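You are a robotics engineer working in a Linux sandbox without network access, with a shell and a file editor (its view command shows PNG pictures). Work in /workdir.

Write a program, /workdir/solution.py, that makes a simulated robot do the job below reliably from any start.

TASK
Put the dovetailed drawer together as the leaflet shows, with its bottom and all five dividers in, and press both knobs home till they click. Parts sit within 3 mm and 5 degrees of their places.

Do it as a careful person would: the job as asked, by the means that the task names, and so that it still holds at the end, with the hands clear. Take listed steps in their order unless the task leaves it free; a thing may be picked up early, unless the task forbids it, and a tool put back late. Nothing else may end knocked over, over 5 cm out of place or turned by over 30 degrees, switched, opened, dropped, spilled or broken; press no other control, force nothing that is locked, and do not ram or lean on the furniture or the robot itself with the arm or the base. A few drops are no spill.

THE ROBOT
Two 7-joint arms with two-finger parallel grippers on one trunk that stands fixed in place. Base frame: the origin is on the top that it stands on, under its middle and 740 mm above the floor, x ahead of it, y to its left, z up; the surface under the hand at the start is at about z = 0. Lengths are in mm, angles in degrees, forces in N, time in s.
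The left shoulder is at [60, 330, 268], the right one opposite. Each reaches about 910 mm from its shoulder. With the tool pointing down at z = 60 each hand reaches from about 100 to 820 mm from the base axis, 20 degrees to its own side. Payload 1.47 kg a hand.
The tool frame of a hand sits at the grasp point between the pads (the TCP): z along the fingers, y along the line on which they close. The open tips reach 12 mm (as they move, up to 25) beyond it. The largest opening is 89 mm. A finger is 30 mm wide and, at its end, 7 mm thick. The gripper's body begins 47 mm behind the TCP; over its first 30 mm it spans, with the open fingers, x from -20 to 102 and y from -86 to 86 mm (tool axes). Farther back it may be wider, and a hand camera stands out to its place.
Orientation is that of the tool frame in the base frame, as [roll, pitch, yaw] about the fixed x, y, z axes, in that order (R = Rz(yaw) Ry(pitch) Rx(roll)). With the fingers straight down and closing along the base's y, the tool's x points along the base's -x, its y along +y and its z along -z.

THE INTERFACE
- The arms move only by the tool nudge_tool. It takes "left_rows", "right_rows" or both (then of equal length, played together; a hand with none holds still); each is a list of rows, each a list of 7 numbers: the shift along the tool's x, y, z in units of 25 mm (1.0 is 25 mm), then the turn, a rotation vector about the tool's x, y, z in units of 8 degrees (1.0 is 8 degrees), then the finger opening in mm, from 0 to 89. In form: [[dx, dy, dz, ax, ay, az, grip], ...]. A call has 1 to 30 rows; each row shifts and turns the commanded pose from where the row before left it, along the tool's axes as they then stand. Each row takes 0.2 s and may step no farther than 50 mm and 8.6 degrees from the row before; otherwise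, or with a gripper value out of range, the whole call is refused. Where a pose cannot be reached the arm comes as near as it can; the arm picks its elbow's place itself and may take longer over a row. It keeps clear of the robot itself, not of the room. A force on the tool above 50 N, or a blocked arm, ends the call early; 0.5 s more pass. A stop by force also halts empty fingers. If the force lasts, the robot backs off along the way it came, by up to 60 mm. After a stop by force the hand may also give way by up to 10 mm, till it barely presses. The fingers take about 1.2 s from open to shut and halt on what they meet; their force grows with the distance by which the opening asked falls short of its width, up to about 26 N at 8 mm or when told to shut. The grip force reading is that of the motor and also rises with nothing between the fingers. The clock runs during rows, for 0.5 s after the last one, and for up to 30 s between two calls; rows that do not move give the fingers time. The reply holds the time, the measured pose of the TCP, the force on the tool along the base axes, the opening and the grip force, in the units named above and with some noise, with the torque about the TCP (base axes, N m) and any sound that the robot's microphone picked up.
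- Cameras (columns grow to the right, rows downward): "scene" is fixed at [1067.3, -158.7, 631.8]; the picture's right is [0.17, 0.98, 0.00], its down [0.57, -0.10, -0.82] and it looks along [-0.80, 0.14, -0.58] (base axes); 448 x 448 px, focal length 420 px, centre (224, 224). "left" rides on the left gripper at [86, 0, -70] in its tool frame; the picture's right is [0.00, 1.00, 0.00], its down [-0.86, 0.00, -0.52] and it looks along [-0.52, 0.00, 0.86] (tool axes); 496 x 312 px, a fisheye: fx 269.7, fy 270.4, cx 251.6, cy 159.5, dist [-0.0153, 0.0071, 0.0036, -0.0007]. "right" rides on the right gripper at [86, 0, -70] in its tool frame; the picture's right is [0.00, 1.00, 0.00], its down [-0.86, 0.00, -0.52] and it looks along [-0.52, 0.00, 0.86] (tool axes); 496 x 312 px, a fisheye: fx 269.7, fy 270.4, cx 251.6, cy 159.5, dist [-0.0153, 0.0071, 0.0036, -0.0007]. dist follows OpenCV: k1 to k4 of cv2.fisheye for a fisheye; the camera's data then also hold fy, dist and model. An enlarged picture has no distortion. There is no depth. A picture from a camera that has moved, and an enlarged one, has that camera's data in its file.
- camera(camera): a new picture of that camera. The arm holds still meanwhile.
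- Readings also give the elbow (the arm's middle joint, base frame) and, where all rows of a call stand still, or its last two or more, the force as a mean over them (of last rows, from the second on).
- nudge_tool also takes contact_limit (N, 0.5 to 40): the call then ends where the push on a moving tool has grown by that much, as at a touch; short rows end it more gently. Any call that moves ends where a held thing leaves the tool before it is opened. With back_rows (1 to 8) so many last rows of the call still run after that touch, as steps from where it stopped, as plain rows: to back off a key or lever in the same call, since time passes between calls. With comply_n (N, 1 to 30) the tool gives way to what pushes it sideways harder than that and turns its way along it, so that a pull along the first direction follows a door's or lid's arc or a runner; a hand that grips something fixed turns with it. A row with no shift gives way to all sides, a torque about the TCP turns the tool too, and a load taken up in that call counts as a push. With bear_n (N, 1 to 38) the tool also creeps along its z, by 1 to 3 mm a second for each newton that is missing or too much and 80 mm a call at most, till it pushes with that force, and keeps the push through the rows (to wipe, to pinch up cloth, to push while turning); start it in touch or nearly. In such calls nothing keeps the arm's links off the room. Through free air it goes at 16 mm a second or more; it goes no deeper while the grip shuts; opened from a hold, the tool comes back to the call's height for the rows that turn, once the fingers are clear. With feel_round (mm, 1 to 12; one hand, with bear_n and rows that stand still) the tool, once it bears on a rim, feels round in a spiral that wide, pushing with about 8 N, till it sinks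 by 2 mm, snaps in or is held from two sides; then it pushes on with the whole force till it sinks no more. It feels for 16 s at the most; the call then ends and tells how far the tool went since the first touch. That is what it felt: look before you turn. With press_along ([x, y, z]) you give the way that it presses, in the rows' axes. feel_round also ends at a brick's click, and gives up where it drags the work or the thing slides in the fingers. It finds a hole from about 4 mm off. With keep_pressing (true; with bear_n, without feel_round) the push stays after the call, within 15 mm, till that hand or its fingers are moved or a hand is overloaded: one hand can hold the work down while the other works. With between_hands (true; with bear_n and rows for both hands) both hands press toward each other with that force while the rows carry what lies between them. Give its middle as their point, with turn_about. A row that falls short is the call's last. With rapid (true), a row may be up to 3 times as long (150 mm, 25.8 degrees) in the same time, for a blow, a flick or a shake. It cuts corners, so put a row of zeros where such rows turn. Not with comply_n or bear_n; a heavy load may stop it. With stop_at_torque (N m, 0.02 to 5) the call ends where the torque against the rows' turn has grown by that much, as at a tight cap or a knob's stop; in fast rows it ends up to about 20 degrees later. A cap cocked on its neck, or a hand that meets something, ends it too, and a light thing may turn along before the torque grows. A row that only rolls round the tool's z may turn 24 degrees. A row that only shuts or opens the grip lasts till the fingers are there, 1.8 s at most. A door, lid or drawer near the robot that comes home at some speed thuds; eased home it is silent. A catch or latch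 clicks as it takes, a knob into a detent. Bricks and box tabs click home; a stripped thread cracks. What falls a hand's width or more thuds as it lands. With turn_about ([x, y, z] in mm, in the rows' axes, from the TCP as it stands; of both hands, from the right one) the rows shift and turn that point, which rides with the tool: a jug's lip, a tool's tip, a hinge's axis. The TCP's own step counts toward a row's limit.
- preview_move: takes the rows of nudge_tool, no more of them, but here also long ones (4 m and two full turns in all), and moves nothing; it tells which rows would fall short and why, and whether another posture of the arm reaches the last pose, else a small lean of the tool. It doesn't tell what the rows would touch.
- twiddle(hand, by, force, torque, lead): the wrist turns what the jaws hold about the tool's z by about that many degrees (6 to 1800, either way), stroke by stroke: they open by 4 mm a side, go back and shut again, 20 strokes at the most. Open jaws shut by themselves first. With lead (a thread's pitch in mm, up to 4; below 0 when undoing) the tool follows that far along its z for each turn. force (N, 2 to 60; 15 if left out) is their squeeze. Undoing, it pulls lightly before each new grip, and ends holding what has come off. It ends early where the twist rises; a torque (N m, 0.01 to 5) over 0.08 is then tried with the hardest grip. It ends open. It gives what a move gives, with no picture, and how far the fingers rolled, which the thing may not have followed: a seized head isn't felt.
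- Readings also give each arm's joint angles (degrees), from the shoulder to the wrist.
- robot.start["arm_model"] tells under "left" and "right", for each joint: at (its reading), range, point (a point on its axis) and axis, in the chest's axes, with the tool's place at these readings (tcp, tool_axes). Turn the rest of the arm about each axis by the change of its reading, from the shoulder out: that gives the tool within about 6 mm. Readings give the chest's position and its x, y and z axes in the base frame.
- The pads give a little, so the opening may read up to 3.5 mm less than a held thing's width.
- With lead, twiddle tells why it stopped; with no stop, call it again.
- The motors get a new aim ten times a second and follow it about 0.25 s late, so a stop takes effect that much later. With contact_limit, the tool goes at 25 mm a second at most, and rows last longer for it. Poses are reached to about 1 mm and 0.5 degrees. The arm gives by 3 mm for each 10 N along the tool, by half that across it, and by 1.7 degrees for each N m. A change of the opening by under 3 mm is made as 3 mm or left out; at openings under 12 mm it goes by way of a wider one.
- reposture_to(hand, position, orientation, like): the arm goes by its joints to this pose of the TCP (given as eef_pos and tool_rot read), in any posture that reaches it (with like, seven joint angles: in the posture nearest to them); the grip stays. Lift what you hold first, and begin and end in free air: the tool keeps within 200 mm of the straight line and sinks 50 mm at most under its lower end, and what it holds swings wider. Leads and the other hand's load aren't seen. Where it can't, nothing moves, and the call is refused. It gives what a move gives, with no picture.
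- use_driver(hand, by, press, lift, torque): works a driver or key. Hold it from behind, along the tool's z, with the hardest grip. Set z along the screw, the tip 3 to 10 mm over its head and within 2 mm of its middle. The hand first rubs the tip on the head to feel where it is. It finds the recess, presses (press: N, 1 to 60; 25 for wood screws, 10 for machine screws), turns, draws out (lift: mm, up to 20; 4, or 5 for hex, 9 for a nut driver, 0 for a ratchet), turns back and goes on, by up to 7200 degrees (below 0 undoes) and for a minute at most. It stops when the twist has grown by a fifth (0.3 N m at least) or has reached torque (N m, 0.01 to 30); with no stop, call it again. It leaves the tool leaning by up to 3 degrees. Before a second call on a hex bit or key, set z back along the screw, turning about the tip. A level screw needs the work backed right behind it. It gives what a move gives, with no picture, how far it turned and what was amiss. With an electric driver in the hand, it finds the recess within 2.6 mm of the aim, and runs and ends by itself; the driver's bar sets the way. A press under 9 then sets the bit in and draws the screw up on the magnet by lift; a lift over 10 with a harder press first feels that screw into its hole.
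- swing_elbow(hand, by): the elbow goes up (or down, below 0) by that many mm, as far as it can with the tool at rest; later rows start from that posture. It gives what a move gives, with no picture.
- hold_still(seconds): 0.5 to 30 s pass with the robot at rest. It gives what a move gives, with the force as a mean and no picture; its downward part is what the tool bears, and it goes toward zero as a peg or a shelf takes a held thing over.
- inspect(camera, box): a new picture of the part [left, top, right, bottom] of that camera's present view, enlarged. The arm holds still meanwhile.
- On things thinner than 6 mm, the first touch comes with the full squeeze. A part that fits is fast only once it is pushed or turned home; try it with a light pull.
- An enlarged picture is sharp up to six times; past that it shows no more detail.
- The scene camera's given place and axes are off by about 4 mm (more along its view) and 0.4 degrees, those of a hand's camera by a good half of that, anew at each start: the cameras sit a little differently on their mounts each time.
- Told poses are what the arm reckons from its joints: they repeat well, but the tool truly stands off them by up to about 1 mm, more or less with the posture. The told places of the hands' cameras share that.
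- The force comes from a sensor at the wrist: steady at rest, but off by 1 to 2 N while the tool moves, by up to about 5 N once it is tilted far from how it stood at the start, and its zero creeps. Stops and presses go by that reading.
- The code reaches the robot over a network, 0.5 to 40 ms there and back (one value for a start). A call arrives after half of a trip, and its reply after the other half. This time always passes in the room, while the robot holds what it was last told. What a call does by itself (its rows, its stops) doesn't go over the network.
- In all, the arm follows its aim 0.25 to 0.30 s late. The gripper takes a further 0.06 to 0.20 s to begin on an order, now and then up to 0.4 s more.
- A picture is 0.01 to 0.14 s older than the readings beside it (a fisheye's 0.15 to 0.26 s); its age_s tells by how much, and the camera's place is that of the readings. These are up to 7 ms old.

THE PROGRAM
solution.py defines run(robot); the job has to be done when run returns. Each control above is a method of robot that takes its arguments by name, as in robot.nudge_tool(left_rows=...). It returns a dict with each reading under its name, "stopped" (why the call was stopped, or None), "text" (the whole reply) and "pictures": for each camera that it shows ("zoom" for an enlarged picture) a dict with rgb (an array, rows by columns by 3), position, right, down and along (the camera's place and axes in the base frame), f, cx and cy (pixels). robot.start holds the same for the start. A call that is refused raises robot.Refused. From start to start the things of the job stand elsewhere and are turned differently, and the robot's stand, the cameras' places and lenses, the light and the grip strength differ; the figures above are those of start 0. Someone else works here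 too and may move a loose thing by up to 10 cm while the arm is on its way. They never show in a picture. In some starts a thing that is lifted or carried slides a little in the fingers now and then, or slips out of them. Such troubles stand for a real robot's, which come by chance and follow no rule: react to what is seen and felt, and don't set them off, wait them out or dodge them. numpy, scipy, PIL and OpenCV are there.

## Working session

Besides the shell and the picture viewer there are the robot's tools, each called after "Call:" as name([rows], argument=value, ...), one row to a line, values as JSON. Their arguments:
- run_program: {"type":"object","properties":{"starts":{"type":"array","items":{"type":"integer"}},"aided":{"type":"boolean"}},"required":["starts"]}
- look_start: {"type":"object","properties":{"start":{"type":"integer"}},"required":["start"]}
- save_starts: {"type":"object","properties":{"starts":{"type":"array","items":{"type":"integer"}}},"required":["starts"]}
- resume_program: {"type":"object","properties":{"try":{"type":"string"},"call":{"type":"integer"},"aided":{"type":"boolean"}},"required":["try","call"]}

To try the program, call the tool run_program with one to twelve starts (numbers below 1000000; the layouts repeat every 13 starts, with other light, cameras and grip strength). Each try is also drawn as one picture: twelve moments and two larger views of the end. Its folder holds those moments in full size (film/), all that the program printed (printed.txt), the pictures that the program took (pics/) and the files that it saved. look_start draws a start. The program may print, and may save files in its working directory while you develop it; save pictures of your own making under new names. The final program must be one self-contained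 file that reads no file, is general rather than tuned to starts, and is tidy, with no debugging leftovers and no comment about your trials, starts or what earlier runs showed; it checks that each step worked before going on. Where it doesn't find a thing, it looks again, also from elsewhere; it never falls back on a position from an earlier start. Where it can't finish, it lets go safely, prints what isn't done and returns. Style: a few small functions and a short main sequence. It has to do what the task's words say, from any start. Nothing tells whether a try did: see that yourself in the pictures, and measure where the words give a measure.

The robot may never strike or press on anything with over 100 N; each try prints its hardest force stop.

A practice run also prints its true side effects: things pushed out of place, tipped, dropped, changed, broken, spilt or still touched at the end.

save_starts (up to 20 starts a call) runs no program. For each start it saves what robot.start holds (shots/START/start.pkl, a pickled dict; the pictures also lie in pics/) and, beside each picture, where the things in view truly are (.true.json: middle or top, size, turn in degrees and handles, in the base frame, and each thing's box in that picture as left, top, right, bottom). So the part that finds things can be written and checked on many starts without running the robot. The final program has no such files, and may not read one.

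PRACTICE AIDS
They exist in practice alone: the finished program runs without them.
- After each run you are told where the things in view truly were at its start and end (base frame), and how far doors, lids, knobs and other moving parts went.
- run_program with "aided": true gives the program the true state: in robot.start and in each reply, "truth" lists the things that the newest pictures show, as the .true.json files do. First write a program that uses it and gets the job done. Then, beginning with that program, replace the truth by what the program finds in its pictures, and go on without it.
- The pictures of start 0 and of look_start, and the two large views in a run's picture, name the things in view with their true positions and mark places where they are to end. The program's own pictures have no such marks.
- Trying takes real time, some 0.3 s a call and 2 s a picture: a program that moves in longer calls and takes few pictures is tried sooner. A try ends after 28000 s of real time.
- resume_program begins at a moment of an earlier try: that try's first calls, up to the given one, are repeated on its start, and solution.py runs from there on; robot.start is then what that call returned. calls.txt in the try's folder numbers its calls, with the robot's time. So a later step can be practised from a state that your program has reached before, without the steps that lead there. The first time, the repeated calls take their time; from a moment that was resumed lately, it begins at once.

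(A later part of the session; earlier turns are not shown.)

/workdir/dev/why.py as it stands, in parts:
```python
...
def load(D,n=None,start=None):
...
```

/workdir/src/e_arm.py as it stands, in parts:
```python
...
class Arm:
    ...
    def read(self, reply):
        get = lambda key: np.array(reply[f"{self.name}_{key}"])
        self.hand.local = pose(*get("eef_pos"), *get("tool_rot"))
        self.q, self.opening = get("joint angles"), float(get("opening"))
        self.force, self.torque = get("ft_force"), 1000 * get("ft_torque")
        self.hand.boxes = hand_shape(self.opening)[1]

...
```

```bash
cd /workdir; cat src/j_hands.py src/k_fit.py
```

```text
# ---------------------------------------------------------------- handling

def in_hand(part):
    """How unsure the pose of a part between the fingers is."""
    return (1.5, 0.7, 1.5, 0, 4, 2) if part.name == "knob" else (2, 1, 2, 0.3, 1, 0.3)


def spot(arm, part, search):
    """Measure where a loose part stands."""
    unsure = {"knob": (3, 3, 0.7, 0, 0, 10), "bottom": (3, 1.5, 0.7, 3, 0, 1)}.get(part.name, (3, 3, 0.7, 0.3, 0, 1.5))
    before, upright = part.local, part.world()[2, 2]
    if refit(arm.look(*ends(part, (1 + upright) / 2)), arm.cell.bodies, {part: unsure}, search)[part] < SURE:
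        part.local = before
        raise Trouble(f"the {part.name} is not where it was")


def close_on(arm, part, hold):
    """Go the last way in to a hold, and shut the fingers on the part."""
    T = part.world() @ hold
    arm.move(T @ pose(z=-30))
    if not arm.move(T, step=3, contact_limit=5) and gap(T, arm.hand.local)[0] > 3:
        raise Trouble(f"the fingers meet something on their way to the {part.name}")
    offset = arm.steer(T, along=T[:3, 2])
    arm.move(grip=0, wait=1)
    if abs(arm.opening - span(part, hold)) > 3.5:
        raise Trouble(f"the fingers have missed the {part.name}")
    return offset


def take(arm, part):
    """Note that the part is now between the fingers, which have centred it."""
    part.attach(arm.hand)
    across = part.local[:3, 1 + np.argmax(abs(part.local[1, 1:3]))]
    square = np.eye(4)
    square[:3, :3] = Rotation.align_vectors([(0, np.sign(across[1]), 0)], [across])[0].as_matrix()
    part.local = pose(y=-apply(square @ part.local, part.middle)[1]) @ square @ part.local
    part.pivot, arm.held = pose(z=-14) @ part.local, part


def let_go(arm, parent=None):
    part, arm.held = arm.held, None
    part.attach(parent)
    part.pivot = Knob.LYING if part.name == "knob" else pose(72, 0, -10) if "side" in part.name and parent else np.eye(4)
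    arm.move(grip=arm.opening + 12, wait=1)


def pick(arm, part, hold):
    """Take the part and lift it."""
    way, opening = way_up(part, hold)
    arm.move(grip=opening, wait=1)
    arm.cell.go(arm, way, opening)
    spot(arm, part, 8)
    arm.move(part.world() @ hold @ pose(z=-36))
    spot(arm, part, 4)
    close_on(arm, part, hold)
    take(arm, part)
    clear = arm.aim @ inv(way[0]) @ way[1]
    if not (arm.move(arm.aim @ pose(z=-25), step=6) and arm.move(clear)):
        raise Trouble(f"the {part.name} does not come up")


def put_down(arm, goal):
    """Stand the held part on the table."""
    part = arm.held
    grasp = inv(part.local)
    arm.cell.go(arm, [goal @ grasp, raised(goal @ grasp, 130)], part.size[1] + 12)
    refit(arm.look(*ends(part)), arm.cell.bodies, {part: in_hand(part)}, 6, part)
    T = goal @ inv(part.local)
    arm.move(raised(T, 130), raised(T, 12))
    if arm.move(raised(T, -10), step=1.2, contact_limit=3):
        raise Trouble(f"the {part.name} did not meet the table")
    let_go(arm)
    part.local = goal @ pose(*(inv(goal) @ part.local)[:2, 3])
    arm.move(raised(arm.aim, 130))
    spot(arm, part, 6)


def way_to_take(T):
    """The taker's poses from its grasp outward; from the last one it sees the face of the part."""
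    return [T, T @ pose(z=-70), T @ pose(0, np.copysign(110, T[2, 1]), -70)]


def meeting(giver, grasp):
    """The posture in which the giver best offers its part for this grasp of the other hand."""
    part, taker, best = giver.held, giver.other, (HOPELESS, None)
    inward, lever = -90 * np.sign(giver.chain.point[0, 1]), apply(part.pivot, part.middle)
    for place, turn, dip, roll in product(((400, 0, 300), (330, 0, 400), (470, 0, 380)), (0, 35, -35), (0, 45), range(0, 360, 90)):
        T = pose(*place, rz=inward + turn) @ pose(ry=90 + dip) @ pose(rz=roll) @ pose(*-(part.local @ grasp)[:3, 3] / 2)
        U, twist = T @ part.local @ grasp, abs(np.cross(lever, T[2, :3])[1]) / 20
        if best[0] > 4 + twist and U[1, 2] * inward < 0 and U[2, 2] < 0.1:
            cost, path = giver.plan([T, T @ pose(z=-100)], giver.opening + 12, other_q=taker.home)
            if cost + twist < best[0]:
                cost += twist + taker.plan(way_to_take(U), part.size[1] + 18, other_q=path[0])[0]
                best = min(best, (cost, path[0]), key=lambda entry: entry[0])
    return best[1]


def hand_over(giver, grasp):
    """Pass the held part to the other hand."""
    part, taker, cell = giver.held, giver.other, giver.cell
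    cell.rest(taker)
    posture, opening = meeting(giver, grasp), part.size[1] + 18
    if posture is None or not giver.swing(posture):
        raise Trouble(f"the hands cannot meet with the {part.name}")
    taker.move(grip=opening, wait=1)
    cell.go(taker, way_to_take(part.world() @ grasp), opening)
    for back, search in ((70, 8), (36, 4), (36, 3)):
        if refit(taker.look(*ends(part)), cell.bodies, {part: (2, 2, 2, 0.5, 1, 0.5)}, search, part)[part] < SURE:
            raise Trouble(f"the {taker.name} hand does not see the {part.name}")
        taker.move(part.world() @ grasp @ pose(z=-back))
    close_on(taker, part, grasp)
    let_go(giver)
    take(taker, part)
    giver.move(giver.aim @ pose(z=-100))


# ---------------------------------------------------------------- fitting a part into the drawer

def entry(part):
    """The shift from its seat at which the part is just clear of the drawer."""
    return np.array({"bottom": (0, 150, 0), "knob": (0, -15, 0)}.get(part.name, (0, 0, 66 - part.seat[2, 3])))


def guide(kit, part, y):
    """The drawer's pose as it counts for the part at this distance from the front: the sides may splay or sag."""
    if part in kit.sides + kit.knobs:
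        return kit.drawer.world()
    frames, y = [side.world() @ inv(side.seat) for side in kit.sides], np.clip(y, 0, 144)
    a, b = (apply(T, (x, y, 10)) for T, x in zip(frames, (-SIDE_X, SIDE_X)))
    weights = (1, np.inf) if part.name in ("bottom", "short divider") else (np.inf, 1)
    T = pose(*(a + b) / 2)
    T[:3, :3] = Rotation.align_vectors([b - a, frames[0][:3, 1] + frames[1][:3, 1]], np.eye(3)[:2], weights)[0].as_matrix()
    return T @ pose(0, -y, -10)


def misfit(kit, part, seat):
    """How far each corner of the part is from its place; the corners that a side carries count from that side."""
    places, carriers = apply(seat, part.corners()), [side.world() @ inv(side.seat) for side in kit.sides]
    frames = [kit.drawer.world()] * 2 if part in kit.sides + kit.knobs else carriers
    return np.where(places[:, :1] < 0, *[apply(inv(T) @ part.world(), part.corners()) for T in frames]) - places


def sight(arm, kit, search, spots=(), loose=None):
    """Measure the drawer, and a held or loose part, in the same pictures; with the other hand's too if it looks on."""
    tipped, views = kit.drawer.parent is not None, arm.look(*spots)
    free = {kit.drawer: (1.5, 1.5, 1.5, 0.7, 0.4, 0.5) if tipped else (1.5, 1.5, 0.7, 0, 0, 0.5)}
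    if arm.other.watching:
        free[arm.other.witness] = 1.5, 1.5, 1.5, 0.3, 0.3, 0.3
        views += arm.other.look(*spots, camera=arm.other.witness)
    for side in kit.sides:
        if side.parent is kit.drawer:
            free[side] = (0, 0, 0.7, 0.3, 1, 0.7) if tipped else (0, 0, 0, 0, 0, 0.2 if kit.back.parent is kit.drawer else 0.7)
    if loose:
        free[loose] = 0.5, 0.5, 2, 0, 1, 0.3
    if arm.held:
        free[arm.held] = in_hand(arm.held)
    seen = refit(views, arm.cell.bodies, free, search, arm.held)
    if arm.held and seen[arm.held] < SURE:
        raise Trouble(f"the {arm.held.name} is not to be seen between the fingers")
    if max(seen.get(board, 0) for board in kit.boards if board.parent is kit.drawer) < SURE:
        raise Trouble("the drawer is not where it was")
    if loose and seen[loose] < SURE:
        loose.attach(None)
        raise Trouble(f"the {loose.name} is not in its seat")


class Corners:
    """Leads the two corners of a held sheet in by feel, one after the other, so gently that it does not turn in the fingers."""

    TOUCH = 0.9

    def __init__(self, line):
        self.arm, self.length, self.depth = line.arm, line.part.size[0], 16 if line.part.name == "bottom" else 10
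        self.frame = line.place(line.start) @ inv(line.part.seat) @ line.seat
        self.tool = inv(self.frame) @ self.arm.aim
        self.shifts, self.loads = np.zeros((2, 2, 3))  # of each corner: along the sheet, through it and outward
        self.arm.move(wait=3)
        self.zero = np.array([self.arm.force, self.arm.torque])

    def step(self):
        """Bring the corners to their shifts, and feel the load on each."""
        _, swing, lean = np.degrees((self.shifts[1] - self.shifts[0]) / self.length)
        self.arm.move(self.frame @ pose(*self.shifts.mean(0), ry=-lean, rz=swing) @ self.tool, wait=3)
        force, torque = ([self.arm.force, self.arm.torque] - self.zero) @ self.frame[:3, :3]
        moment = torque + np.cross(apply(inv(self.frame), self.arm.hand.local[:3, 3]), force)
        self.loads = force / 2 + np.outer((-1, 1), np.cross(moment, (1, 0, 0))) / self.length
        print("CORNER", self.shifts.ravel(), self.loads.ravel())

    def enter(self, k):
        """Lead corner k in; where it is stopped, slide it to and fro across, and slowly away from its end, till it drops."""
        middle, across, depth = self.shifts[k, 1], 0.6, self.depth
        for _ in range(36):
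            while self.loads[:, 2].sum() < self.TOUCH:
                if self.shifts[k, 2] <= -depth:
                    return True
                self.shifts[k, 2] -= 1
                self.step()
            depth = max(depth, 4 - self.shifts[k, 2])
            if depth > self.depth + 8:
                break
            if (self.shifts[k, 1] - middle) * np.sign(across) > 3.5 or self.loads[k, 1] * np.sign(across) < -1.3:
                across = -across
            self.shifts[k:, 1] += across
            self.shifts[:, 0] += -0.06 if k else 0.1
            self.shifts[k, 2] += 0.5 * (self.loads[:, 2].sum() > 2)
            self.step()
        return False

    def lead_in(self, inset):
        """Returns whether both corners are in. The first one comes from the inside, and then makes room for the second."""
        self.shifts[:, 0] = inset
        if not self.enter(0):
            return False
        while self.loads[:, 0].sum() < self.TOUCH and self.shifts[0, 0] > -self.depth / 5:
            self.shifts[:, 0] -= 0.6
            self.step()
        if not self.enter(1):
            return False
        self.shifts[:, 2] = self.shifts[:, 2].min()
        for _ in range(4):
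            self.shifts[:, 0] += np.clip(0.3 * self.loads[:, 0].sum() - 0.3 * self.shifts[0, 0], -0.7, 0.7)
            self.shifts[:, 1] += 0.4 * self.loads[:, 1]
            self.step()
        return True


class Insertion:
    """The line along which the held part goes into its seat; places on it count in mm before the seat."""

    def __init__(self, arm, kit, seat):
        self.arm, self.kit, self.seat, self.part = arm, kit, seat, arm.held
        self.start = norm(entry(self.part))
        self.out = entry(self.part) / self.start
        if not arm.move(self.place(self.start + 12) @ inv(self.part.local), step=5, contact_limit=7):
            raise Trouble(f"the {self.part.name} meets something on its way")

    def place(self, before):
        T = pose(*self.out * before) @ self.seat
        return guide(self.kit, self.part, T[1, 3]) @ T

    def outward(self):
        return self.kit.drawer.world()[:3, :3] @ self.out

    def standing(self):
        """How far before its seat each corner of the part is, and how far the worst is off its line."""
        errors = misfit(self.kit, self.part, self.seat)
        return errors @ self.out, abs(errors - np.outer(errors @ self.out, self.out)).max()

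    def go(self, before, step, **options):
        """Move straight along the line, till the part's foremost corner is so far before its seat."""
        return self.arm.move(pose(*self.outward() * (before - self.standing()[0].min())) @ self.arm.aim, step=step, **options)

    def line_up(self):
        """Stand the part just before the entry, by what the cameras see of both."""
        for search in (4, 0, 0):
            sight(self.arm, self.kit, search, ends(self.part, 0))
            lead = apply(self.part.local, (29, 0, 0) if self.part in self.kit.knobs else (0, 0, 0))
            T = self.place(self.start) @ inv(self.part.local)
            change = norm(apply(T, lead) - apply(self.arm.hand.local, lead))
            self.arm.steer(T, lead, self.outward())
            if change < 1.5 and not search:
                break

    def feel(self):
        """Bear lightly where the part has caught, and go from side to side. Returns whether it has sunk."""
        caught = self.standing()[0].mean()
        for along, width in ((0, 1.6), (0, 2.4), (1, 2.4), (0, 3.2)):
            T = self.arm.aim
            self.arm.move(T @ pose(along, width), T @ pose(-along, -width), T, step=0.45, bear_n=3)
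            print("FEEL", round(caught, 1), self.standing()[0].mean().round(1), self.arm.force)
            if self.standing()[0].mean() < caught - 2:
                return True
        return False

    def push(self):
        """Go on to the seat, and look. Returns whether the part got there."""
        knob = self.part in self.kit.knobs
        for _ in range(2 if knob else 3):
            self.go(-8, 1.2, contact_limit=10 if knob else 5)
            sight(self.arm, self.kit, 4, ends(self.part))
            left, astray = self.standing()
            print("LEFT", self.part.name, left[[0, 4]], astray.round(1))
            if left.mean() < 3 and astray < 3.5:
                return True
            if not (knob or self.feel()):
                break
        return False

    def slide_home(self):
        """Bring the lined-up part into its seat and let go of it; where it catches, back out and line it up afresh."""
        inset = {"bottom": 2.2, "long divider": 0.7, "short divider": 1.5}.get(self.part.name)
        try:
            for change in (0, -1, 1):
                if (not inset or Corners(self).lead_in(inset + change)) and self.push():
                    let_go(self.arm, self.kit.drawer)
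                    return self.assume_home()
                self.go(self.start + 4, 4)
                self.line_up()
            raise Trouble(f"the {self.part.name} does not go in")
        finally:
            if self.arm.held:
                self.go(self.start + 15, 4)

    def assume_home(self):
        self.part.local = inv(self.kit.drawer.world()) @ self.place(0)

    def make_sure(self):
        """Look whether the board that was let go is home; where an end stands out, press it with the shut fingers."""
        arm, part = self.arm, self.part
        arm.move(arm.aim @ pose(z=-60), step=10)
        above = arm.aim
        for _ in range(4):
            sight(arm, self.kit, 4, ends(part), part)
            proud, astray = self.standing()
            print("PROUD", part.name, proud[[1, 5]], astray.round(1))
            if proud.max() < 2.2 and astray < 4.5:
                return self.assume_home()
            flip = 0 if above[:3, 0] @ part.world()[:3, 0] < 0 else 180
            T = part.world() @ pose(0.55 * part.corners()[np.argmax(proud), 0], 0, part.size[2] + 25, rz=flip) @ DOWN
            arm.move(T @ pose(z=-8), grip=0, wait=4)
            arm.move(T @ pose(z=proud.max() + 6), step=1.2, contact_limit=12)
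            arm.move(T @ pose(z=-8), above)
            self.assume_home()
        part.attach(None)
        raise Trouble(f"the {part.name} does not go home")
```

```bash
cd /workdir; cat src/l_steps.py; cat dev/smoke.py dev/why.py dev/trace.py dev/fake.py
```

```text
# ---------------------------------------------------------------- the steps of the leaflet

def fetch(cell, kit, part):
    """Get the part into a hand that can bring it to its seat."""
    def plan():
        bodies = [b for b in cell.bodies if b is not part]
        picks = [(0, arm, inv(part.local)) for arm in cell.arms if arm.held is part] or ways_to_pick(cell, part, bodies)
        return best_way(cell, kit, kit.drawer.world(), part, bodies, picks)

    if part.world()[0, 3] < -2000 or kit.drawer.local is LOST:
        raise Trouble(f"the {'drawer' if kit.drawer.local is LOST else part.name} is not to be seen")
    way = plan()
    if way.cost > 30 and part in kit.knobs and part.parent is None:
        relay(cell, kit, part)
        way = plan()
    if way.arm is None:
        raise Trouble(f"no arm can bring the {part.name} to its place")
    if not way.picker.held:
        pick(way.picker, part, way.hold)
    if way.picker is not way.arm:
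        hand_over(way.picker, way.grasp)
    return way


def free_places(cell, kit, part, arm):
    """Places on the table with room for the part, handy for this arm, and the bodies that are in the way there."""
    site = Body("site", boxes=[((-116, -75, 0), (116, 150, 62))], local=kit.drawer.world())
    others = [p for p in cell.parts if p is not part] + [site]
    spots = cell.ground.SPOTS[::4, ::4].reshape(-1, 3)
    lack = np.maximum(part.size[0] / 2 + 30 - cell.ground.at(free_room(cell, others), spots), 0)
    order = np.argsort(10 * lack + norm(spots - (380, 0.4 * arm.chain.point[0, 1], 0), axis=1))
    places = [pose(*spot, rz=yaw_of(site.local) + 90 + yaw) for spot in spots[order[:8]] for yaw in (0, 60, -60)]
    return places, others + [cell.stand, cell.top]


def relay(cell, kit, knob):
    """Lay a knob at a free spot from which it can be taken to its hole."""
    upright = grasps(knob)[0]
    user = best_way(cell, kit, kit.drawer.world(), knob, [cell.stand, cell.top], [(0, arm, upright) for arm in cell.arms]).arm
    places, bodies = free_places(cell, kit, knob, user or cell.arms[0])
    picks, best = ways_to_pick(cell, knob, bodies[:-3] + bodies[-2:])[:3], (HOPELESS, None, None, None)
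    for goal in (place @ Knob.LYING for place in places):
        cost = lambda arm, hold: arm.plan([goal @ hold, raised(goal @ hold, 130)], 37, bodies=bodies, other_q=ASIDE)[0]
        if user and picks and best[0] > 5 + picks[0][0] and (later := cost(user, upright)) < 10:
            best = min([best] + [(later + now + cost(arm, hold), arm, hold, goal) for now, arm, hold in picks], key=lambda b: b[0])
    _, arm, hold, goal = best
    if arm is None:
        raise Trouble("a knob lies where no arm can take it")
    pick(arm, knob, hold)
    put_down(arm, goal)


def set_aside(cell, kit, arm):
    """Put the held part down at a free spot."""
    part = arm.held
    places, bodies = free_places(cell, kit, part, arm)
    level = raised(DOWN, -apply(DOWN @ part.local, part.corners())[:, 2].min())
    T = min((place @ level for place in places), key=lambda T: arm.plan([T, raised(T, 130)], arm.opening + 12, bodies=bodies)[0])
    put_down(arm, T @ part.local)


def stand_front(cell, kit, front):
    if front.local is not LOST and front.parent is None:
        kit.drawer.local = choose_site(cell, kit)
        for knob in kit.knobs:
            if (abs(apply(inv(kit.drawer.local), knob.world()[:3, 3])[:2] - (0, 45)) < (145, 135)).all():
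                relay(cell, kit, knob)
    put_down(fetch(cell, kit, front).arm, kit.drawer.world() @ front.seat)
    kit.drawer.local = front.world() @ inv(front.seat)
    front.attach(kit.drawer)


def approach(cell, kit, part):
    """Fetch a part and line it up with its seat, while the other hand's camera looks on. Returns its line of insertion."""
    way, site = fetch(cell, kit, part), kit.drawer.world()
    cell.go(way.arm, way_in(site, part, way.seat, inv(part.local)), part.size[1] + 6)
    sight(way.arm, kit, 6)
    line = Insertion(way.arm, kit, way.seat)
    T = line.place(0)
    if part in kit.knobs:
        cell.watch(way.arm, apply(T, (10, 0, 0)), (yaw_of(T) - 75, yaw_of(T) + 75))
    else:
        cell.watch(way.arm, T[:3, 3] * (1, 1, 0) + (0, 0, 65), (yaw_of(T) + 90, yaw_of(T) - 90))
    line.line_up()
    return line


def drop_in(cell, kit, part):
    line = approach(cell, kit, part)
    line.slide_home()
    line.make_sure()
    line.arm.move(raised(line.arm.aim, 70))


@contextmanager
def tipped_up(holder, kit, grasp):
    """Hold the drawer by its front with its rear raised, so that a hand can come level with the grooves."""
    sight(holder, kit, 5)
    site, offset = kit.drawer.world(), close_on(holder, kit.front, grasp)
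    kit.drawer.attach(holder.hand)
    holder.watching, holder.held, holder.witness.local = True, kit.drawer, np.eye(4)
    arc = [offset @ tilted(site, angle) @ kit.front.seat @ grasp for angle in range(0, TILT + 1, 2)]
    try:
        if not holder.move(*arc):
            raise Trouble("the drawer cannot be tipped")
        for side in kit.sides:
            side.local = side.local @ inv(side.pivot) @ pose(ry=2) @ side.pivot
        yield
    finally:
        holder.other.move(holder.other.aim @ pose(z=-15), raised(holder.other.aim @ pose(z=-15), 60))
        holder.move(*[T for T in arc[::-1] if gap(T, arc[0])[1] < gap(holder.aim, arc[0])[1] + 1])
        holder.watching, holder.held, kit.drawer.parent, kit.drawer.local = False, None, None, site
        for side in kit.sides:
            side.local = side.seat
        holder.move(grip=32, wait=1)
        holder.move(raised(holder.aim, 130))


def slide_in_bottom(cell, kit, bottom):
    way, site = fetch(cell, kit, bottom), kit.drawer.world()
    arm, holder = way.arm, way.arm.other
    cell.go(arm, way_in(site, bottom, way.seat, inv(bottom.local)), 12)
    holder.move(grip=36, wait=1)
    cell.go(holder, way.aid, 36, without=kit.front)
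    with tipped_up(holder, kit, inv(site @ kit.front.seat) @ way.aid[1]):
        for search in (6, 3):
            sight(arm, kit, search, [(apply(side.world(), (76, 0, 25)), 80) for side in kit.sides])
        line = Insertion(arm, kit, way.seat)
        line.line_up()
        line.slide_home()
        arm.move(arm.aim @ pose(z=-45), step=10)
    bottom.local = way.seat
    sight(holder, kit, 5)


def brace(arm, kit, knob):
    """Stand the shut fingers behind the back, in line with the knob."""
    site, T = kit.drawer.local, backing(knob.seat[0, 3])
    arm.move(grip=0, wait=1)
    arm.cell.go(arm, [site @ T, raised(site @ T, 130)], 0)
    sight(arm, kit, 4)
    T, kit.drawer.local = kit.drawer.local @ T, site
    arm.move(raised(T, 60) @ pose(x=4))
    if not arm.move(T @ pose(x=4), step=4, contact_limit=6):
        raise Trouble("there is no room behind the drawer")
    arm.move(T)


def press(arm, kit, knob):
    """Press the knob that sits in its hole with the shut fingers, till it clicks."""
    site = kit.drawer.world()
    for force in (24, 32, 38, 38):
        arm.move(site @ pressing(knob, 14), step=4)
        if arm.clicked:
            break
        arm.move(grip=0, wait=1)
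        if arm.move(site @ pressing(knob, -22), step=1.5, contact_limit=force):
            knob.attach(None)
            raise Trouble("a knob is not in its hole")
        print("KNOB", force, arm.clicked, (inv(site @ pressing(knob, 0)) @ arm.hand.local)[:3, 3])
    knob.pressed = arm.clicked
    for hand, back, up in ((arm, 10, 110), (arm.other, 6, 130)):
        hand.move(hand.aim @ pose(back), raised(hand.aim @ pose(back), up))


def set_knob(cell, kit, knob):
    """Put the knob in its hole and press it home, against the other hand."""
    line = approach(cell, kit, knob)
    brace(line.arm.other, kit, knob)
    line.arm.clicked = False
    line.slide_home()
    press(line.arm, kit, knob)


def press_again(cell, kit, knob):
    """Press home a knob that has been left in its hole."""
    site, bodies = kit.drawer.world(), [b for b in cell.bodies if b is not knob]
    arm = best_way(cell, kit, site, knob, bodies, [(0, a, grasps(knob)[0]) for a in cell.arms]).arm or cell.arms[0]
    brace(arm.other, kit, knob)
    cell.go(arm, [site @ pressing(knob, 0), site @ pressing(knob, 14), raised(site @ pressing(knob, 14), 110)], 0, alone=False)
    sight(arm, kit, 5)
    arm.move(kit.drawer.world() @ pressing(knob, 14))
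    arm.clicked = False
    press(arm, kit, knob)


# ---------------------------------------------------------------- the job

def leaflet(kit):
    """The steps in their order, each with its part."""
    return ([(stand_front, kit.front)] + [(drop_in, side) for side in kit.sides] + [(slide_in_bottom, kit.bottom)]
            + [(drop_in, part) for part in [kit.back] + kit.dividers] + [(set_knob, knob) for knob in kit.knobs])


def assemble(cell, kit):
    """Do the steps that are still to be done."""
    for step, part in leaflet(kit):
        if part.parent is not kit.drawer:
            step(cell, kit, part)
        elif part in kit.knobs and not part.pressed:
            press_again(cell, kit, part)


def stand_clear(cell):
    """Draw both hands back from the work, and rest the arms."""
    for arm in sorted(cell.arms, key=lambda arm: arm.held is not None):
        if not arm.held and arm.grip < arm.opening - 3:
            arm.move(grip=min(arm.opening + 12, 89), wait=1)
        if arm.aim[2, 3] < 170 or arm.aim[2, 2] > -0.5:
            arm.move(arm.aim @ pose(z=-100), step=15)
    for arm in sorted(cell.arms, key=lambda arm: -arm.aim[2, 3]):
        cell.rest(arm)


def prepare(cell, kit, setbacks):
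    """Make ready for another go: a held part gets a few tries, else everything is looked for afresh."""
    if setbacks:
        stand_clear(cell)
    for arm in cell.arms:
        if arm.held and arm.held is not kit.bottom and setbacks[-3:] == [arm.held] * 3:
            set_aside(cell, kit, arm)
    if not any(arm.held for arm in cell.arms):
        take_stock(cell, kit)


def finish(cell, kit):
    """Put down what is still held, take the hands clear and say what is not done."""
    for _ in range(3):
        try:
            stand_clear(cell)
            for arm in (arm for arm in cell.arms if arm.held):
                set_aside(cell, kit, arm)
                cell.rest(arm)
            break
        except (Trouble, cell.robot.Refused) as trouble:
            print(f"Setback: {trouble}.")
    missing = [p.name for _, p in leaflet(kit) if p.parent is not kit.drawer or p in kit.knobs and not p.pressed]
    print(f"Not done: {', '.join(missing)}." if missing else "The drawer is together, and both knobs are home.")


def run(robot):
    cell, kit, setbacks = Cell(robot), Kit(), []
    while len(setbacks) < 10:
        try:
            prepare(cell, kit, setbacks)
            assemble(cell, kit)
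            break
        except (Trouble, robot.Refused) as trouble:
            print(f"Setback: {trouble}.")
            setbacks.append(cell.arms[0].held or cell.arms[1].held)
    finish(cell, kit)


"""smoke.py start: runs the built solution against a kinematic stand-in, with the stock taken from the cache"""
import os,sys; os.environ['OPENBLAS_NUM_THREADS']='1'
S=int(sys.argv[1]); os.makedirs(f'/tmp/smoke{S}',exist_ok=True); os.chdir(f'/tmp/smoke{S}')
import pickle
exec(compile(open('/workdir/solution.py').read(),'/workdir/solution.py','exec'))
exec(open('/workdir/dev/fake.py').read())
import glob; D=f'/workdir/runs/014_start{S}' if S<39 else sorted(d for d in glob.glob(f'/workdir/runs/*_start{S}') if os.path.exists(d+'/ground.pkl'))[0]; st=pickle.load(open(D+'/start.pkl','rb'))
class F(Fake):
    def nudge_tool(s,left_rows=None,right_rows=None,**k):
        c=DEV['cell']; s.r['stopped']=None; s.r['text']=''; s.r['heard']=''
        for arm,rows in zip(c.arms,(left_rows,right_rows)):
            if not rows: continue
            if k.get('contact_limit')==3 and len(rows)>10:
                rows=rows[:-9]; s.r['stopped']='touch'
            if k.get('contact_limit',0)>20: s.r['heard']='snap'; s.r['stopped']='touch'; rows=rows[:-12]
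            Fake.nudge_tool(s,**{arm.name+'_rows':rows})
            T=pose(*s.r[arm.name+'_eef_pos'],*s.r[arm.name+'_tool_rot']); tip=apply(T,(0,0,20))
            for p in c.parts:
                if p.name!='rack' and any(((apply(inv(p.world()),tip)>lo-5)&(apply(inv(p.world()),tip)<hi+5)).all() for lo,hi in p.boxes): s.r[arm.name+'_opening']=max(rows[-1][6],span(p,inv(p.world())@T))
            if arm.held: s.r[arm.name+'_opening']=max(rows[-1][6],span(arm.held,inv(arm.held.local)) if arm.held.size else 18)
        return s.r
    def hold_still(s,seconds): s.r['stopped']=None; return s.r
    def reposture_to(s,**k): s.r['stopped']=None; return Fake.reposture_to(s,**k)
    def camera(s,camera):
        a=[a for a in DEV['cell'].arms if a.name==camera][0]; T=a.hand.local@a.mount
        p=dict(s.start['pictures'][camera],position=T[:3,3],right=T[:3,0],down=T[:3,1],along=T[:3,2]); return dict(pictures={camera:p,'zoom':p})
    def inspect(s,camera,box): return s.camera(camera)
def take_stock(c,kit):
    A={a.name:a for a in c.arms}; c.parts=kit.parts
    if S<39:
        c.views=[View(p,A[h].camera,{A[n].hand:T for n,T in H.items()}) for p,h,H in pickle.load(open(D+'/views.pkl','rb'))]
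        for v in c.views: v.prepare([c.stand]+[a.hand for a in c.arms],[(p[:3],p[3]) for a in c.arms for p in a.tubes[:4]])
        for p,T in zip(kit.parts+[a.camera for a in c.arms],pickle.load(open(f'/tmp/stock_014_{S}.pkl','rb'))):
            if p is not kit.bottom: p.local=T
        c.ground=Ground(c.room,c.views,kit.parts)
    else:
        Z=pickle.load(open(min(glob.glob(D+'/state_*.pkl'),key=lambda f:int(f.split('_')[-1][:-4])),'rb'))
        for b,(T,p,pv,bx) in zip(kit.parts,Z['bodies']): b.local,b.pivot=T,pv
        c.ground.__dict__.update({k:v.astype(float) if v.dtype==np.float32 else v for k,v in pickle.load(open(D+'/ground.pkl','rb')).items()})
    c.choose_homes([(70, 290, 400), (45, 290, 400), (45, 220, 450), (25, 220, 450), (0, 220, 450), (0, 290, 400)])
    builtins.print('homes',*[a.chain.links(a.home[None])[0,7,:2,3].round() for a in c.arms],end=' ')
    for a in c.arms: c.robot.r.set(a.name,a.home); a.read(c.robot.r.r); a.aim=a.hand.local
def _fit(views,bodies,free,search=0,shown=None): return {b:np.ones(50,bool) for b in (shown or [b for b in bodies if any(b.rides(f) for f in free) and len(b.points)])}
_bw=best_way
def best_way(cell,kit,site,part,bodies,picks):
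    w=_bw(cell,kit,site,part,bodies,picks)
    if DEV.get('on') and DEV.get('site'): builtins.print(f'{part.name[:9]}:{w.cost:.0f}{w.picker.name[0] if w.arm else ""}{w.arm.name[0] if w.arm else ""}',end=' ')
    return w
_cs=choose_site
def choose_site(*a): DEV['site']=0; r=_cs(*a); DEV['site']=1; return r
DEV['max']=0
_w=_Cell.watch
def watch(s,arm,*a): _w(s,arm,*a); builtins.print('' if arm.other.watching else 'NOWATCH',end='')
_Cell.watch=watch
import time; t0=time.time()
run(F(st)); builtins.print(S,'site',six(DEV['kit'].drawer.world()),f'{time.time()-t0:.0f}s'); os.system('grep -q too.many log.txt || grep -A30 Traceback log.txt | tail -8')
"""why.py start: loads the last state of a smoke run; helpers to break down plan costs"""
import os,sys,glob,pickle; os.environ['OPENBLAS_NUM_THREADS']='1'
exec(open('/workdir/dev/load.py').read()); exec(open('/workdir/dev/fake.py').read())
np.set_printoptions(precision=0,suppress=True,linewidth=200)
def load(D,n=None,start=None):
    c=Cell(Fake(pickle.load(open((start or D)+'/start.pkl','rb')))); k=Kit(); c.parts=k.parts
    num=lambda f:int(f.split('_')[-1][:-4])
    f=f'{D}/state_{n}.pkl' if n else max(glob.glob(D+'/state_*.pkl'),key=os.path.getmtime); S=pickle.load(open(f,'rb'))
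    B=k.parts+[k.drawer]+[x for a in c.arms for x in(a.hand,a.camera,a.witness)]
    for b,(T,p,pv,bx) in zip(B,S['bodies']): b.local,b.parent,b.pivot=T,None if p is None else B[p],pv
    for a,s in zip(c.arms,S['arms']): a.aim,a.grip,a.mount,a.home,a.camera.table_tones=s; a.q=a.chain.solve(a.aim,a.home[None])[0][0]
    g=max([g for g in glob.glob(D+'/ground_*.pkl') if num(g)<=num(f)] or [D+'/ground.pkl'],key=os.path.getmtime)
    c.ground.__dict__.update({k:v.astype(float) if v.dtype==np.float32 else v for k,v in pickle.load(open(g,'rb')).items()})
    for a,q in zip(c.arms,S.get('q',())): a.q=q
    c.choose_homes([(70, 290, 400), (45, 290, 400), (45, 220, 450), (25, 220, 450), (0, 220, 450), (0, 290, 400)])
    return c,k
def parts_of(a,q,opening,bodies,other_q):
    return f'things/self/ground {a.clashes(q,opening,bodies=bodies,other_q=other_q,swung=False).max(1)} swung {a.clashes(q[-1:],opening,bodies=bodies,other_q=other_q)[1]} strain {a.chain.strain(q).max():.0f} q {q[0]}'
def picks(c,p):
    others=[b for b in c.bodies if b is not p]
    for a in c.arms:
        for i,h in enumerate(holds(p)):
            w,o=way_up(p,h); cost,path=a.plan(w,o,bodies=others,other_q=ASIDE)
            if cost<1e4: print(p.name,p.world()[:3,3],a.name,i,f'{cost:.0f}',parts_of(a,path,o,others,ASIDE))
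# ---- development tracing
import glob, pickle, time, traceback, builtins
np.set_printoptions(precision=1, suppress=True, linewidth=200)
def six(T): return np.r_[T[:3,3],angles_of(T)]
class Spy:
    def __init__(s,robot,n=0): s.r=robot; s.n=n; s.start=robot.start; s.Refused=robot.Refused; s.seen=[]; s.last=s.start; s.t=0
    def __getattr__(s,tool):
        def f(**a):
            s.n+=1
            try: r=getattr(s.r,tool)(**a)
            except s.Refused as e: s.n-=1; log('REFUSED',tool,e,np.array(a.get('like',0)),np.array(s.last[a.get('hand','left')+'_joint angles']),a.get('hand'),np.array(s.last[('right' if a.get('hand')=='left' else 'left')+'_joint angles'])); raise
            s.t=r.get('time',s.t); s.last=r if 'time' in r else s.last
            for k,p in (r.get('pictures') or {}).items(): p['file']=f'{s.n:03d}_{k}'
            if r.get('truth') and tool=='camera': s.seen=r['truth']
            if tool in('nudge_tool','reposture_to'):
                h=a.get('hand') or ('left' if 'left_rows' in a else 'right')
                extra={k:v for k,v in r.items() if 'sound' in k or 'heard' in k}
                rows=a.get(h+'_rows',[])
                log(f"   {tool[:5]} {h[0]} n{len(rows)} lim{a.get('contact_limit')} pos {np.array(r[h+'_eef_pos'])} rot {np.array(r[h+'_tool_rot'])} F {np.array(r[h+'_ft_force'])} M {r[h+'_ft_torque']} o {r[h+'_opening']} q {np.array(r[h+'_joint angles']).round().astype(int)}",r['stopped'] or '',extra or '',[l for l in r['text'].split('\n') if not l.startswith(('time','left_','right_','stops so far','chest','left joints','right joints'))] or '')
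            return r
        return f
LOG=open('log.txt','w'); FITS=[]; DEV={}
def log(*a): builtins.print(DEV['spy'].n,f"{DEV['spy'].t:.0f}s",*a,file=LOG,flush=True)
def say(*a): log(*a); builtins.print(*a)
def print(*a): (say if str(a[0]).startswith(('Setback','Not done','The drawer')) else log)(*a,*([f"@{DEV['spy'].n}"] if str(a[0]).startswith('Setback') else []))
def everything(): return DEV['kit'].parts+[DEV['kit'].drawer]+[x for a in DEV['cell'].arms for x in(a.hand,a.camera,a.witness)]
def snapshot():
    B=everything(); return [(b.local,None if b.parent is None else B.index(b.parent),b.pivot,b.boxes) for b in B]
TRUE={'front':'oak drawer front','left side':'left drawer side','right side':'right drawer side','back':'drawer back','bottom':'plywood drawer bottom','knob':'walnut knob'}
def versus(b):
    ts=[t for t in getattr(DEV['spy'],'seen',[]) if t['name']==TRUE.get(b.name,b.name)]
    if not ts: return ''
    W=b.world(); c=apply(W,(11,0,0) if b.name=='knob' else b.middle); t=min(ts,key=lambda t:norm(c-t['centre']))
    return f"err {W[:3,:3].T@(c-t['centre'])} yaw {(yaw_of(W)-t['yaw']+45)%90-45:.1f} tilt {t['tilt']}"
_fit=fit
def fit(views,bodies,free,search=0,shown=None):
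    if not DEV.get('on'): return _fit(views,bodies,free,search,shown)
    B=everything(); before=snapshot(); old={b:b.local for b in free}; r=_fit(views,bodies,free,search,shown)
    FITS.append(dict(views=[({k:v for k,v in w.picture.items() if k!='rgb'},B.index(w.camera),{B.index(h):T for h,T in w.hands.items()}) for w in views],before=before,after=snapshot(),free={B.index(b):u for b,u in free.items()},search=search,n=DEV['spy'].n))
    if len(free)==1 and list(free.values())[0]==(3,1,3,0.3,3,0.3): FITS.pop(); return r
    log(f'FIT#{len(FITS)-1}',len(views),'views;',*[f'{b.name}: moved {six(b.pivot@inv(old[b])@b.local@inv(b.pivot))};' for b in free])
    for b,v in r.items(): log(f'       {b.name} {share(v):.2f}',versus(b))
    return r
def traced(name):
    f=globals()[name]
    def g(*a,**k):
        tag=[x.name for x in a if isinstance(x,(Body,Arm))]
        if name in STEPS:
            DEV['on']=True; c=DEV['cell']
            pickle.dump(dict(n=DEV['spy'].n,bodies=snapshot(),arms=[(x.aim,x.grip,x.mount,x.home,x.camera.table_tones) for x in c.arms],q=[x.q for x in c.arms],pressed=[k.pressed for k in DEV['kit'].knobs]),open(f"state_{DEV['spy'].n}.pkl",'wb'))
            if not DEV.get('g'): DEV['g']=1; pickle.dump({k:v.astype(np.float32) if v.dtype==float else v for k,v in c.ground.__dict__.items()},open(f"ground_{DEV['spy'].n}.pkl",'wb'))
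        if name=='take_stock': DEV['on']=False; DEV['g']=0
        log('>>',name,*tag); r=f(*a,**k); log('<<',name,*tag,r if isinstance(r,(bool,np.bool_)) else ''); return r
    globals()[name]=g
STEPS=[n for n in('stand_front','drop_in','slide_in_bottom','set_knob','press_again') if n in globals()]
for _n in STEPS+[n for n in('take_stock','choose_site','pick','put_down','hand_over','meeting','relay','set_aside','stand_clear','finish') if n in globals()]: traced(_n)
_prep=prepare
def prepare(c,k,s):
    if len(s)>DEV.get('max',3): raise SystemError('too many setbacks')
    return _prep(c,k,s)
_Cell,_Kit,_run=Cell,Kit,run
def Cell(r): DEV['cell']=_Cell(r); return DEV['cell']
def Kit(): DEV['kit']=_Kit(); return DEV['kit']
def resumed(robot):
    cell,kit=Cell(robot),Kit(); cell.parts=kit.parts; D=f'/workdir/runs/{RESUME[0]}'
    S=pickle.load(open(f'{D}/state_{RESUME[1]}.pkl','rb')); B=everything()
    for b,(T,p,pv,bx) in zip(B,S['bodies']): b.local,b.parent,b.pivot=T,None if p is None else B[p],pv
    for a,s in zip(cell.arms,S['arms']): a.aim,a.grip,a.mount,a.home,a.camera.table_tones=s
    cell.ground.__dict__.update({k:v.astype(float) if v.dtype==np.float32 else v for k,v in pickle.load(open(max([f for f in glob.glob(D+'/ground_*.pkl') if int(f.split('_')[-1][:-4])<=RESUME[1]] or [D+'/ground.pkl'],key=lambda f:(len(f),f)),'rb')).items()})
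    for k,p in zip(kit.knobs,S.get('pressed',(0,0))): k.pressed=p
    for b in B:
        if b.local[0,3]<-2900: b.local=LOST
    cell.call('hold_still',seconds=0.5); cell.choose_homes([(70, 290, 400), (45, 290, 400), (45, 220, 450), (25, 220, 450), (0, 220, 450), (0, 290, 400)])
    _p=prepare; globals().update(Cell=lambda r:cell,Kit=lambda:kit,prepare=lambda c,k,s:s and _p(c,k,s)); _run(robot)
def run(robot):
    DEV['spy']=Spy(robot)
    if 'RESUME' in globals(): DEV['spy'].start=DEV['spy'].last=pickle.load(open(f'/workdir/runs/{RESUME[0]}/start.pkl','rb')); DEV['spy'].n=RESUME[1]
    pickle.dump(DEV['spy'].start,open('start.pkl','wb'))
    try: (resumed if 'RESUME' in globals() else _run)(DEV['spy'])
    except Exception as e: say('ENDED',DEV['spy'].n,repr(e)); log(traceback.format_exc())
    c=DEV['cell']; pickle.dump(FITS,open('fits.pkl','wb'))
    pickle.dump([({k:v for k,v in w.picture.items() if k!='rgb'},w.camera.parent.name,{b.name:T for b,T in w.hands.items()},np.packbits(w.own)) for w in c.views],open('views.pkl','wb'))
    builtins.print('calls',DEV['spy'].n,'t',DEV['spy'].t)
"""kinematic stand-in for the robot, to test planning offline"""
class Fake:
    class Refused(Exception): pass
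    def __init__(s,start):
        s.start=start; s.r=dict(start); s.r['stopped']=None; s.r['text']=''; s.n=0
        s.ch={h:Chain(start['arm_model'][h],np.array(start['chest position'])) for h in('left','right')}
    def set(s,h,q):
        T=s.ch[h].links(np.array([q]))[0,7]; s.r[h+'_joint angles']=q; s.r[h+'_eef_pos']=T[:3,3]; s.r[h+'_tool_rot']=six(T)[3:]
    def hold_still(s,seconds): return s.r
    def reposture_to(s,hand,position,orientation,like): s.set(hand,like); s.n+=1; return s.r
    def nudge_tool(s,left_rows=None,right_rows=None,**k):
        for h,rows in(('left',left_rows),('right',right_rows)):
            if not rows: continue
            q=np.array([s.r[h+'_joint angles']]); T=s.ch[h].links(q)[0,7]
            for r in rows:
                S=pose(*(np.array(r[:3])*25)); S[:3,:3]=Rotation.from_rotvec(np.array(r[3:6])*8,degrees=True).as_matrix(); T=T@S
                q,ok=s.ch[h].solve(T,q,6)
            s.set(h,q[0]); s.r[h+'_opening']=rows[-1][6]
        return s.r
    def camera(s,camera): return s.start
```

```bash
cd /workdir; ls runs | tail -30; ls runs/029_start52 | head -40; python3 - <<'E'
s=open('dev/smoke.py').read()
s=s.replace("if os.path.exists(d+'/ground.pkl'))[0]","if glob.glob(d+'/ground*.pkl'))[0]")
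s=s.replace("pickle.load(open(D+'/ground.pkl','rb'))","pickle.load(open(min(glob.glob(D+'/ground*.pkl'),key=lambda f:(len(f),f)),'rb'))")
open('dev/smoke.py','w').write(s)
E
(python3 dev/smoke.py 52 > /tmp/s52.txt 2>&1 &  python3 dev/smoke.py 55 > /tmp/s55.txt 2>&1; wait; cat /tmp/s52.txt /tmp/s55.txt)
```

```text
023_start27
023_start28
023_start29
024_start27
024_start28
024_start29
025_start27
026_start28
027_start39
027_start40
027_start41
027_start42
027_start43
027_start44
028_start31
029_start45
029_start46
029_start47
029_start48
029_start49
029_start50
029_start51
029_start52
029_start53
029_start54
029_start55
029_start56
030_start52
031_start47
032_start47
calls.txt
film
film.png
fits.pkl
ground_128.pkl
ground_463.pkl
ground_577.pkl
ground_698.pkl
log.txt
pics
printed.txt
solution.py
start.pkl
state_128.pkl
state_192.pkl
state_266.pkl
state_338.pkl
state_463.pkl
state_577.pkl
state_698.pkl
views.pkl
homes [280. 330.] [ 159. -603.] knob:0rr front:0ll left side:0ll right sid:0ll bottom:2rl Setback: the right arm finds no clear way. @205
ENDED 205 SystemError('too many setbacks')
calls 205 t 0.0
52 site [ 336.6 -281.8    0.     0.    -0.    15. ] 19s
homes [159. 603.] [ 265. -535.] front:0ll left side:0ll Setback: the left arm finds no clear way. @32
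ENDED 32 SystemError('too many setbacks')
calls 32 t 0.0
55 site [ 263.4  -18.2    0.     0.    -0.  -165. ] 5s
```

```bash
cd /workdir; tail -40 /tmp/smoke55/log.txt | cut -c1-220; tail -30 /tmp/smoke52/log.txt | cut -c1-220
```

```text
12 0s FIT#1 2 views; front: moved [-0. -0.  0.  0. -0. -0.];
12 0s        front 1.00 
13 0s    nudge l n1 limNone pos [204.6 -61.5  86. ] rot [180.    0.  -73.2] F [0. 0. 0.] M [0.0, 0.0, 0.0] o 36 q [ 65   4   4 139   0  38  -3]  {'heard': ''} ['']
14 0s    nudge l n10 lim5 pos [204.6 -61.5  56. ] rot [-180.     0.   -73.2] F [0. 0. 0.] M [0.0, 0.0, 0.0] o 36 q [ 66   8   4 140  -1  32  -3]  {'heard': ''} ['']
15 0s    nudge l n1 limNone pos [204.6 -61.5  56. ] rot [-180.     0.   -73.2] F [0. 0. 0.] M [0.0, 0.0, 0.0] o 36 q [ 66   8   4 140  -1  32  -3]  {'heard': ''} ['']
16 0s    nudge l n1 limNone pos [204.6 -61.5  56. ] rot [180.    0.  -73.2] F [0. 0. 0.] M [0.0, 0.0, 0.0] o 18 q [ 66   8   4 140  -1  32  -3]  {'heard': ''} ['']
17 0s    nudge l n5 limNone pos [204.6 -61.5  81. ] rot [180.    0.  -73.2] F [0. 0. 0.] M [0.0, 0.0, 0.0] o 18 q [ 65   4   4 139  -1  37  -3]  {'heard': ''} ['']
18 0s    nudge l n4 limNone pos [204.6 -61.5 186. ] rot [-180.     0.   -73.2] F [0. 0. 0.] M [0.0, 0.0, 0.0] o 18 q [ 65  -7   4 132   1  55  -4]  {'heard': ''} ['']
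18 0s << pick left front 
18 0s >> put_down left
19 0s    nudge l n5 limNone pos [324.6 -61.5 226. ] rot [-180.     0.   -73.2] F [0. 0. 0.] M [0.0, 0.0, 0.0] o 18 q [ 59   1  -3 116   0  63 -17]  {'heard': ''} ['']
20 0s    repos l n0 limNone pos [337.4  16.1 176.5] rot [ 179.9    7.9 -132.1] F [0. 0. 0.] M [0.0, 0.0, 0.0] o 18 q [ 58  -5  -6 131 -10  56 -74]  {'heard': ''} ['']
21 0s    repos l n0 limNone pos [261.1  -9.5 186. ] rot [ 180.    0. -165.] F [0. 0. 0.] M [0.0, 0.0, 0.0] o 18 q [  64  -11   -4  136   -1   55 -105]  {'heard': ''} ['']
23 0s FIT#2 1 views; front: moved [ 0.  0.  0.  0. -0. -0.];
23 0s        front 1.00 
24 0s    nudge l n5 limNone pos [261.1  -9.5  68. ] rot [ 180.    0. -165.] F [0. 0. 0.] M [0.0, 0.0, 0.0] o 18 q [  64    3   -4  144    0   33 -106]  {'heard': ''} ['']
25 0s    nudge l n19 lim3 pos [261.1  -9.5  56.4] rot [-180.    0. -165.] F [0. 0. 0.] M [0.0, 0.0, 0.0] o 18 q [  64    4   -4  144    1   31 -106] touch {'heard': ''} ['']
26 0s    nudge l n1 limNone pos [261.1  -9.5  56.4] rot [-180.    0. -165.] F [0. 0. 0.] M [0.0, 0.0, 0.0] o 30.0 q [  64    4   -4  144    1   31 -106]  {'heard': ''} ['']
27 0s    nudge l n5 limNone pos [261.1  -9.5 186.4] rot [-180.    0. -165.] F [0. 0. 0.] M [0.0, 0.0, 0.0] o 30.0 q [  64  -11   -4  136   -1   55 -105]  {'heard': ''} ['']
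31 0s FIT#3 3 views; front: moved [-0.  0.  0.  0. -0.  0.];
31 0s        front 1.00 
31 0s << put_down left 
31 0s << stand_front front 
31 0s >> drop_in left side
31 0s >> pick left left side
32 0s    nudge l n1 limNone pos [261.1  -9.5 186.4] rot [-180.    0. -165.] F [0. 0. 0.] M [0.0, 0.0, 0.0] o 32 q [  64  -11   -4  136   -1   55 -105]  {'heard': ''} ['']
32 0s Setback: the left arm finds no clear way. @32
32 0s ENDED 32 SystemError('too many setbacks')
32 0s Traceback (most recent call last):
  File "/workdir/solution.py", line 1892, in run
    try: (resumed if 'RESUME' in globals() else _run)(DEV['spy'])
         ~~~~~~~~~~~~~~~~~~~~~~~~~~~~~~~~~~~~~~~~~~~~^^^^^^^^^^^^
  File "/workdir/solution.py", line 1804, in run
    prepare(cell, kit, setbacks)
    ~~~~~~~^^^^^^^^^^^^^^^^^^^^^
  File "/workdir/solution.py", line 1872, in prepare
    if len(s)>DEV.get('max',3): raise SystemError('too many setbacks')
                                ^^^^^^^^^^^^^^^^^^^^^^^^^^^^^^^^^^^^^^
SystemError: too many setbacks

196 0s        front 1.00 
196 0s        left side 1.00 
196 0s        right side 1.00 
196 0s PROUD right side [0. 0.] 0.0
197 0s    nudge l n3 limNone pos [ 413.6 -190.8  187. ] rot [-180.   -0.  -75.] F [0. 0. 0.] M [0.0, 0.0, 0.0] o 26.0 q [ 58  34  -3  77   2  69 -20]  {'heard': ''} ['']
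197 0s << drop_in right side 
197 0s >> slide_in_bottom bottom
197 0s >> pick right bottom
198 0s    nudge r n1 limNone pos [ 543.6 -156.   272.5] rot [179.9  21.9  14.9] F [0. 0. 0.] M [0.0, 0.0, 0.0] o 23 q [ 20  28  -1  70   2 104   4]  {'heard': ''} ['']
199 0s    repos l n0 limNone pos [378.8 -39.9 161.8] rot [-176.9   17.1  -46.7] F [0. 0. 0.] M [0.0, 0.0, 0.0] o 26.0 q [57 21 -8 99  1 77  2]  {'heard': ''} ['']
200 0s    repos l n0 limNone pos [305.3 107.6 148.9] rot [-162.2   30.1  -14.3] F [0. 0. 0.] M [0.0, 0.0, 0.0] o 26.0 q [ 57   8 -13 121  -1  85  24]  {'heard': ''} ['']
201 0s    repos l n0 limNone pos [344.9 157.8 226.5] rot [-160.5   19.7   24.4] F [0. 0. 0.] M [0.0, 0.0, 0.0] o 26.0 q [ 36  -3  -7 120   3  91  49]  {'heard': ''} ['']
202 0s    repos l n0 limNone pos [359.5 222.4 303.2] rot [-162.3   10.9   62.4] F [0. 0. 0.] M [0.0, 0.0, 0.0] o 26.0 q [ 15 -15   0 118   6  96  75]  {'heard': ''} ['']
203 0s    repos l n0 limNone pos [344.7 282.  370.6] rot [-166.6    4.2  100.7] F [0. 0. 0.] M [0.0, 0.0, 0.0] o 26.0 q [ -6 -26   7 117  10 102 101]  {'heard': ''} ['']
204 0s    repos l n0 limNone pos [311.5 319.4 421.4] rot [-172.7    0.3  139.9] F [0. 0. 0.] M [0.0, 0.0, 0.0] o 26.0 q [-27 -37  14 115  13 107 126]  {'heard': ''} ['']
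205 0s    repos l n0 limNone pos [280.1 330.  450. ] rot [-180.   -0.  180.] F [0. 0. 0.] M [0.0, 0.0, 0.0] o 26.0 q [-48 -49  20 114  16 112 152]  {'heard': ''} ['']
205 0s Setback: the right arm finds no clear way. @205
205 0s ENDED 205 SystemError('too many setbacks')
205 0s Traceback (most recent call last):
  File "/workdir/solution.py", line 1892, in run
    try: (resumed if 'RESUME' in globals() else _run)(DEV['spy'])
         ~~~~~~~~~~~~~~~~~~~~~~~~~~~~~~~~~~~~~~~~~~~~^^^^^^^^^^^^
  File "/workdir/solution.py", line 1804, in run
    prepare(cell, kit, setbacks)
    ~~~~~~~^^^^^^^^^^^^^^^^^^^^^
  File "/workdir/solution.py", line 1872, in prepare
    if len(s)>DEV.get('max',3): raise SystemError('too many setbacks')
                                ^^^^^^^^^^^^^^^^^^^^^^^^^^^^^^^^^^^^^^
SystemError: too many setbacks
```

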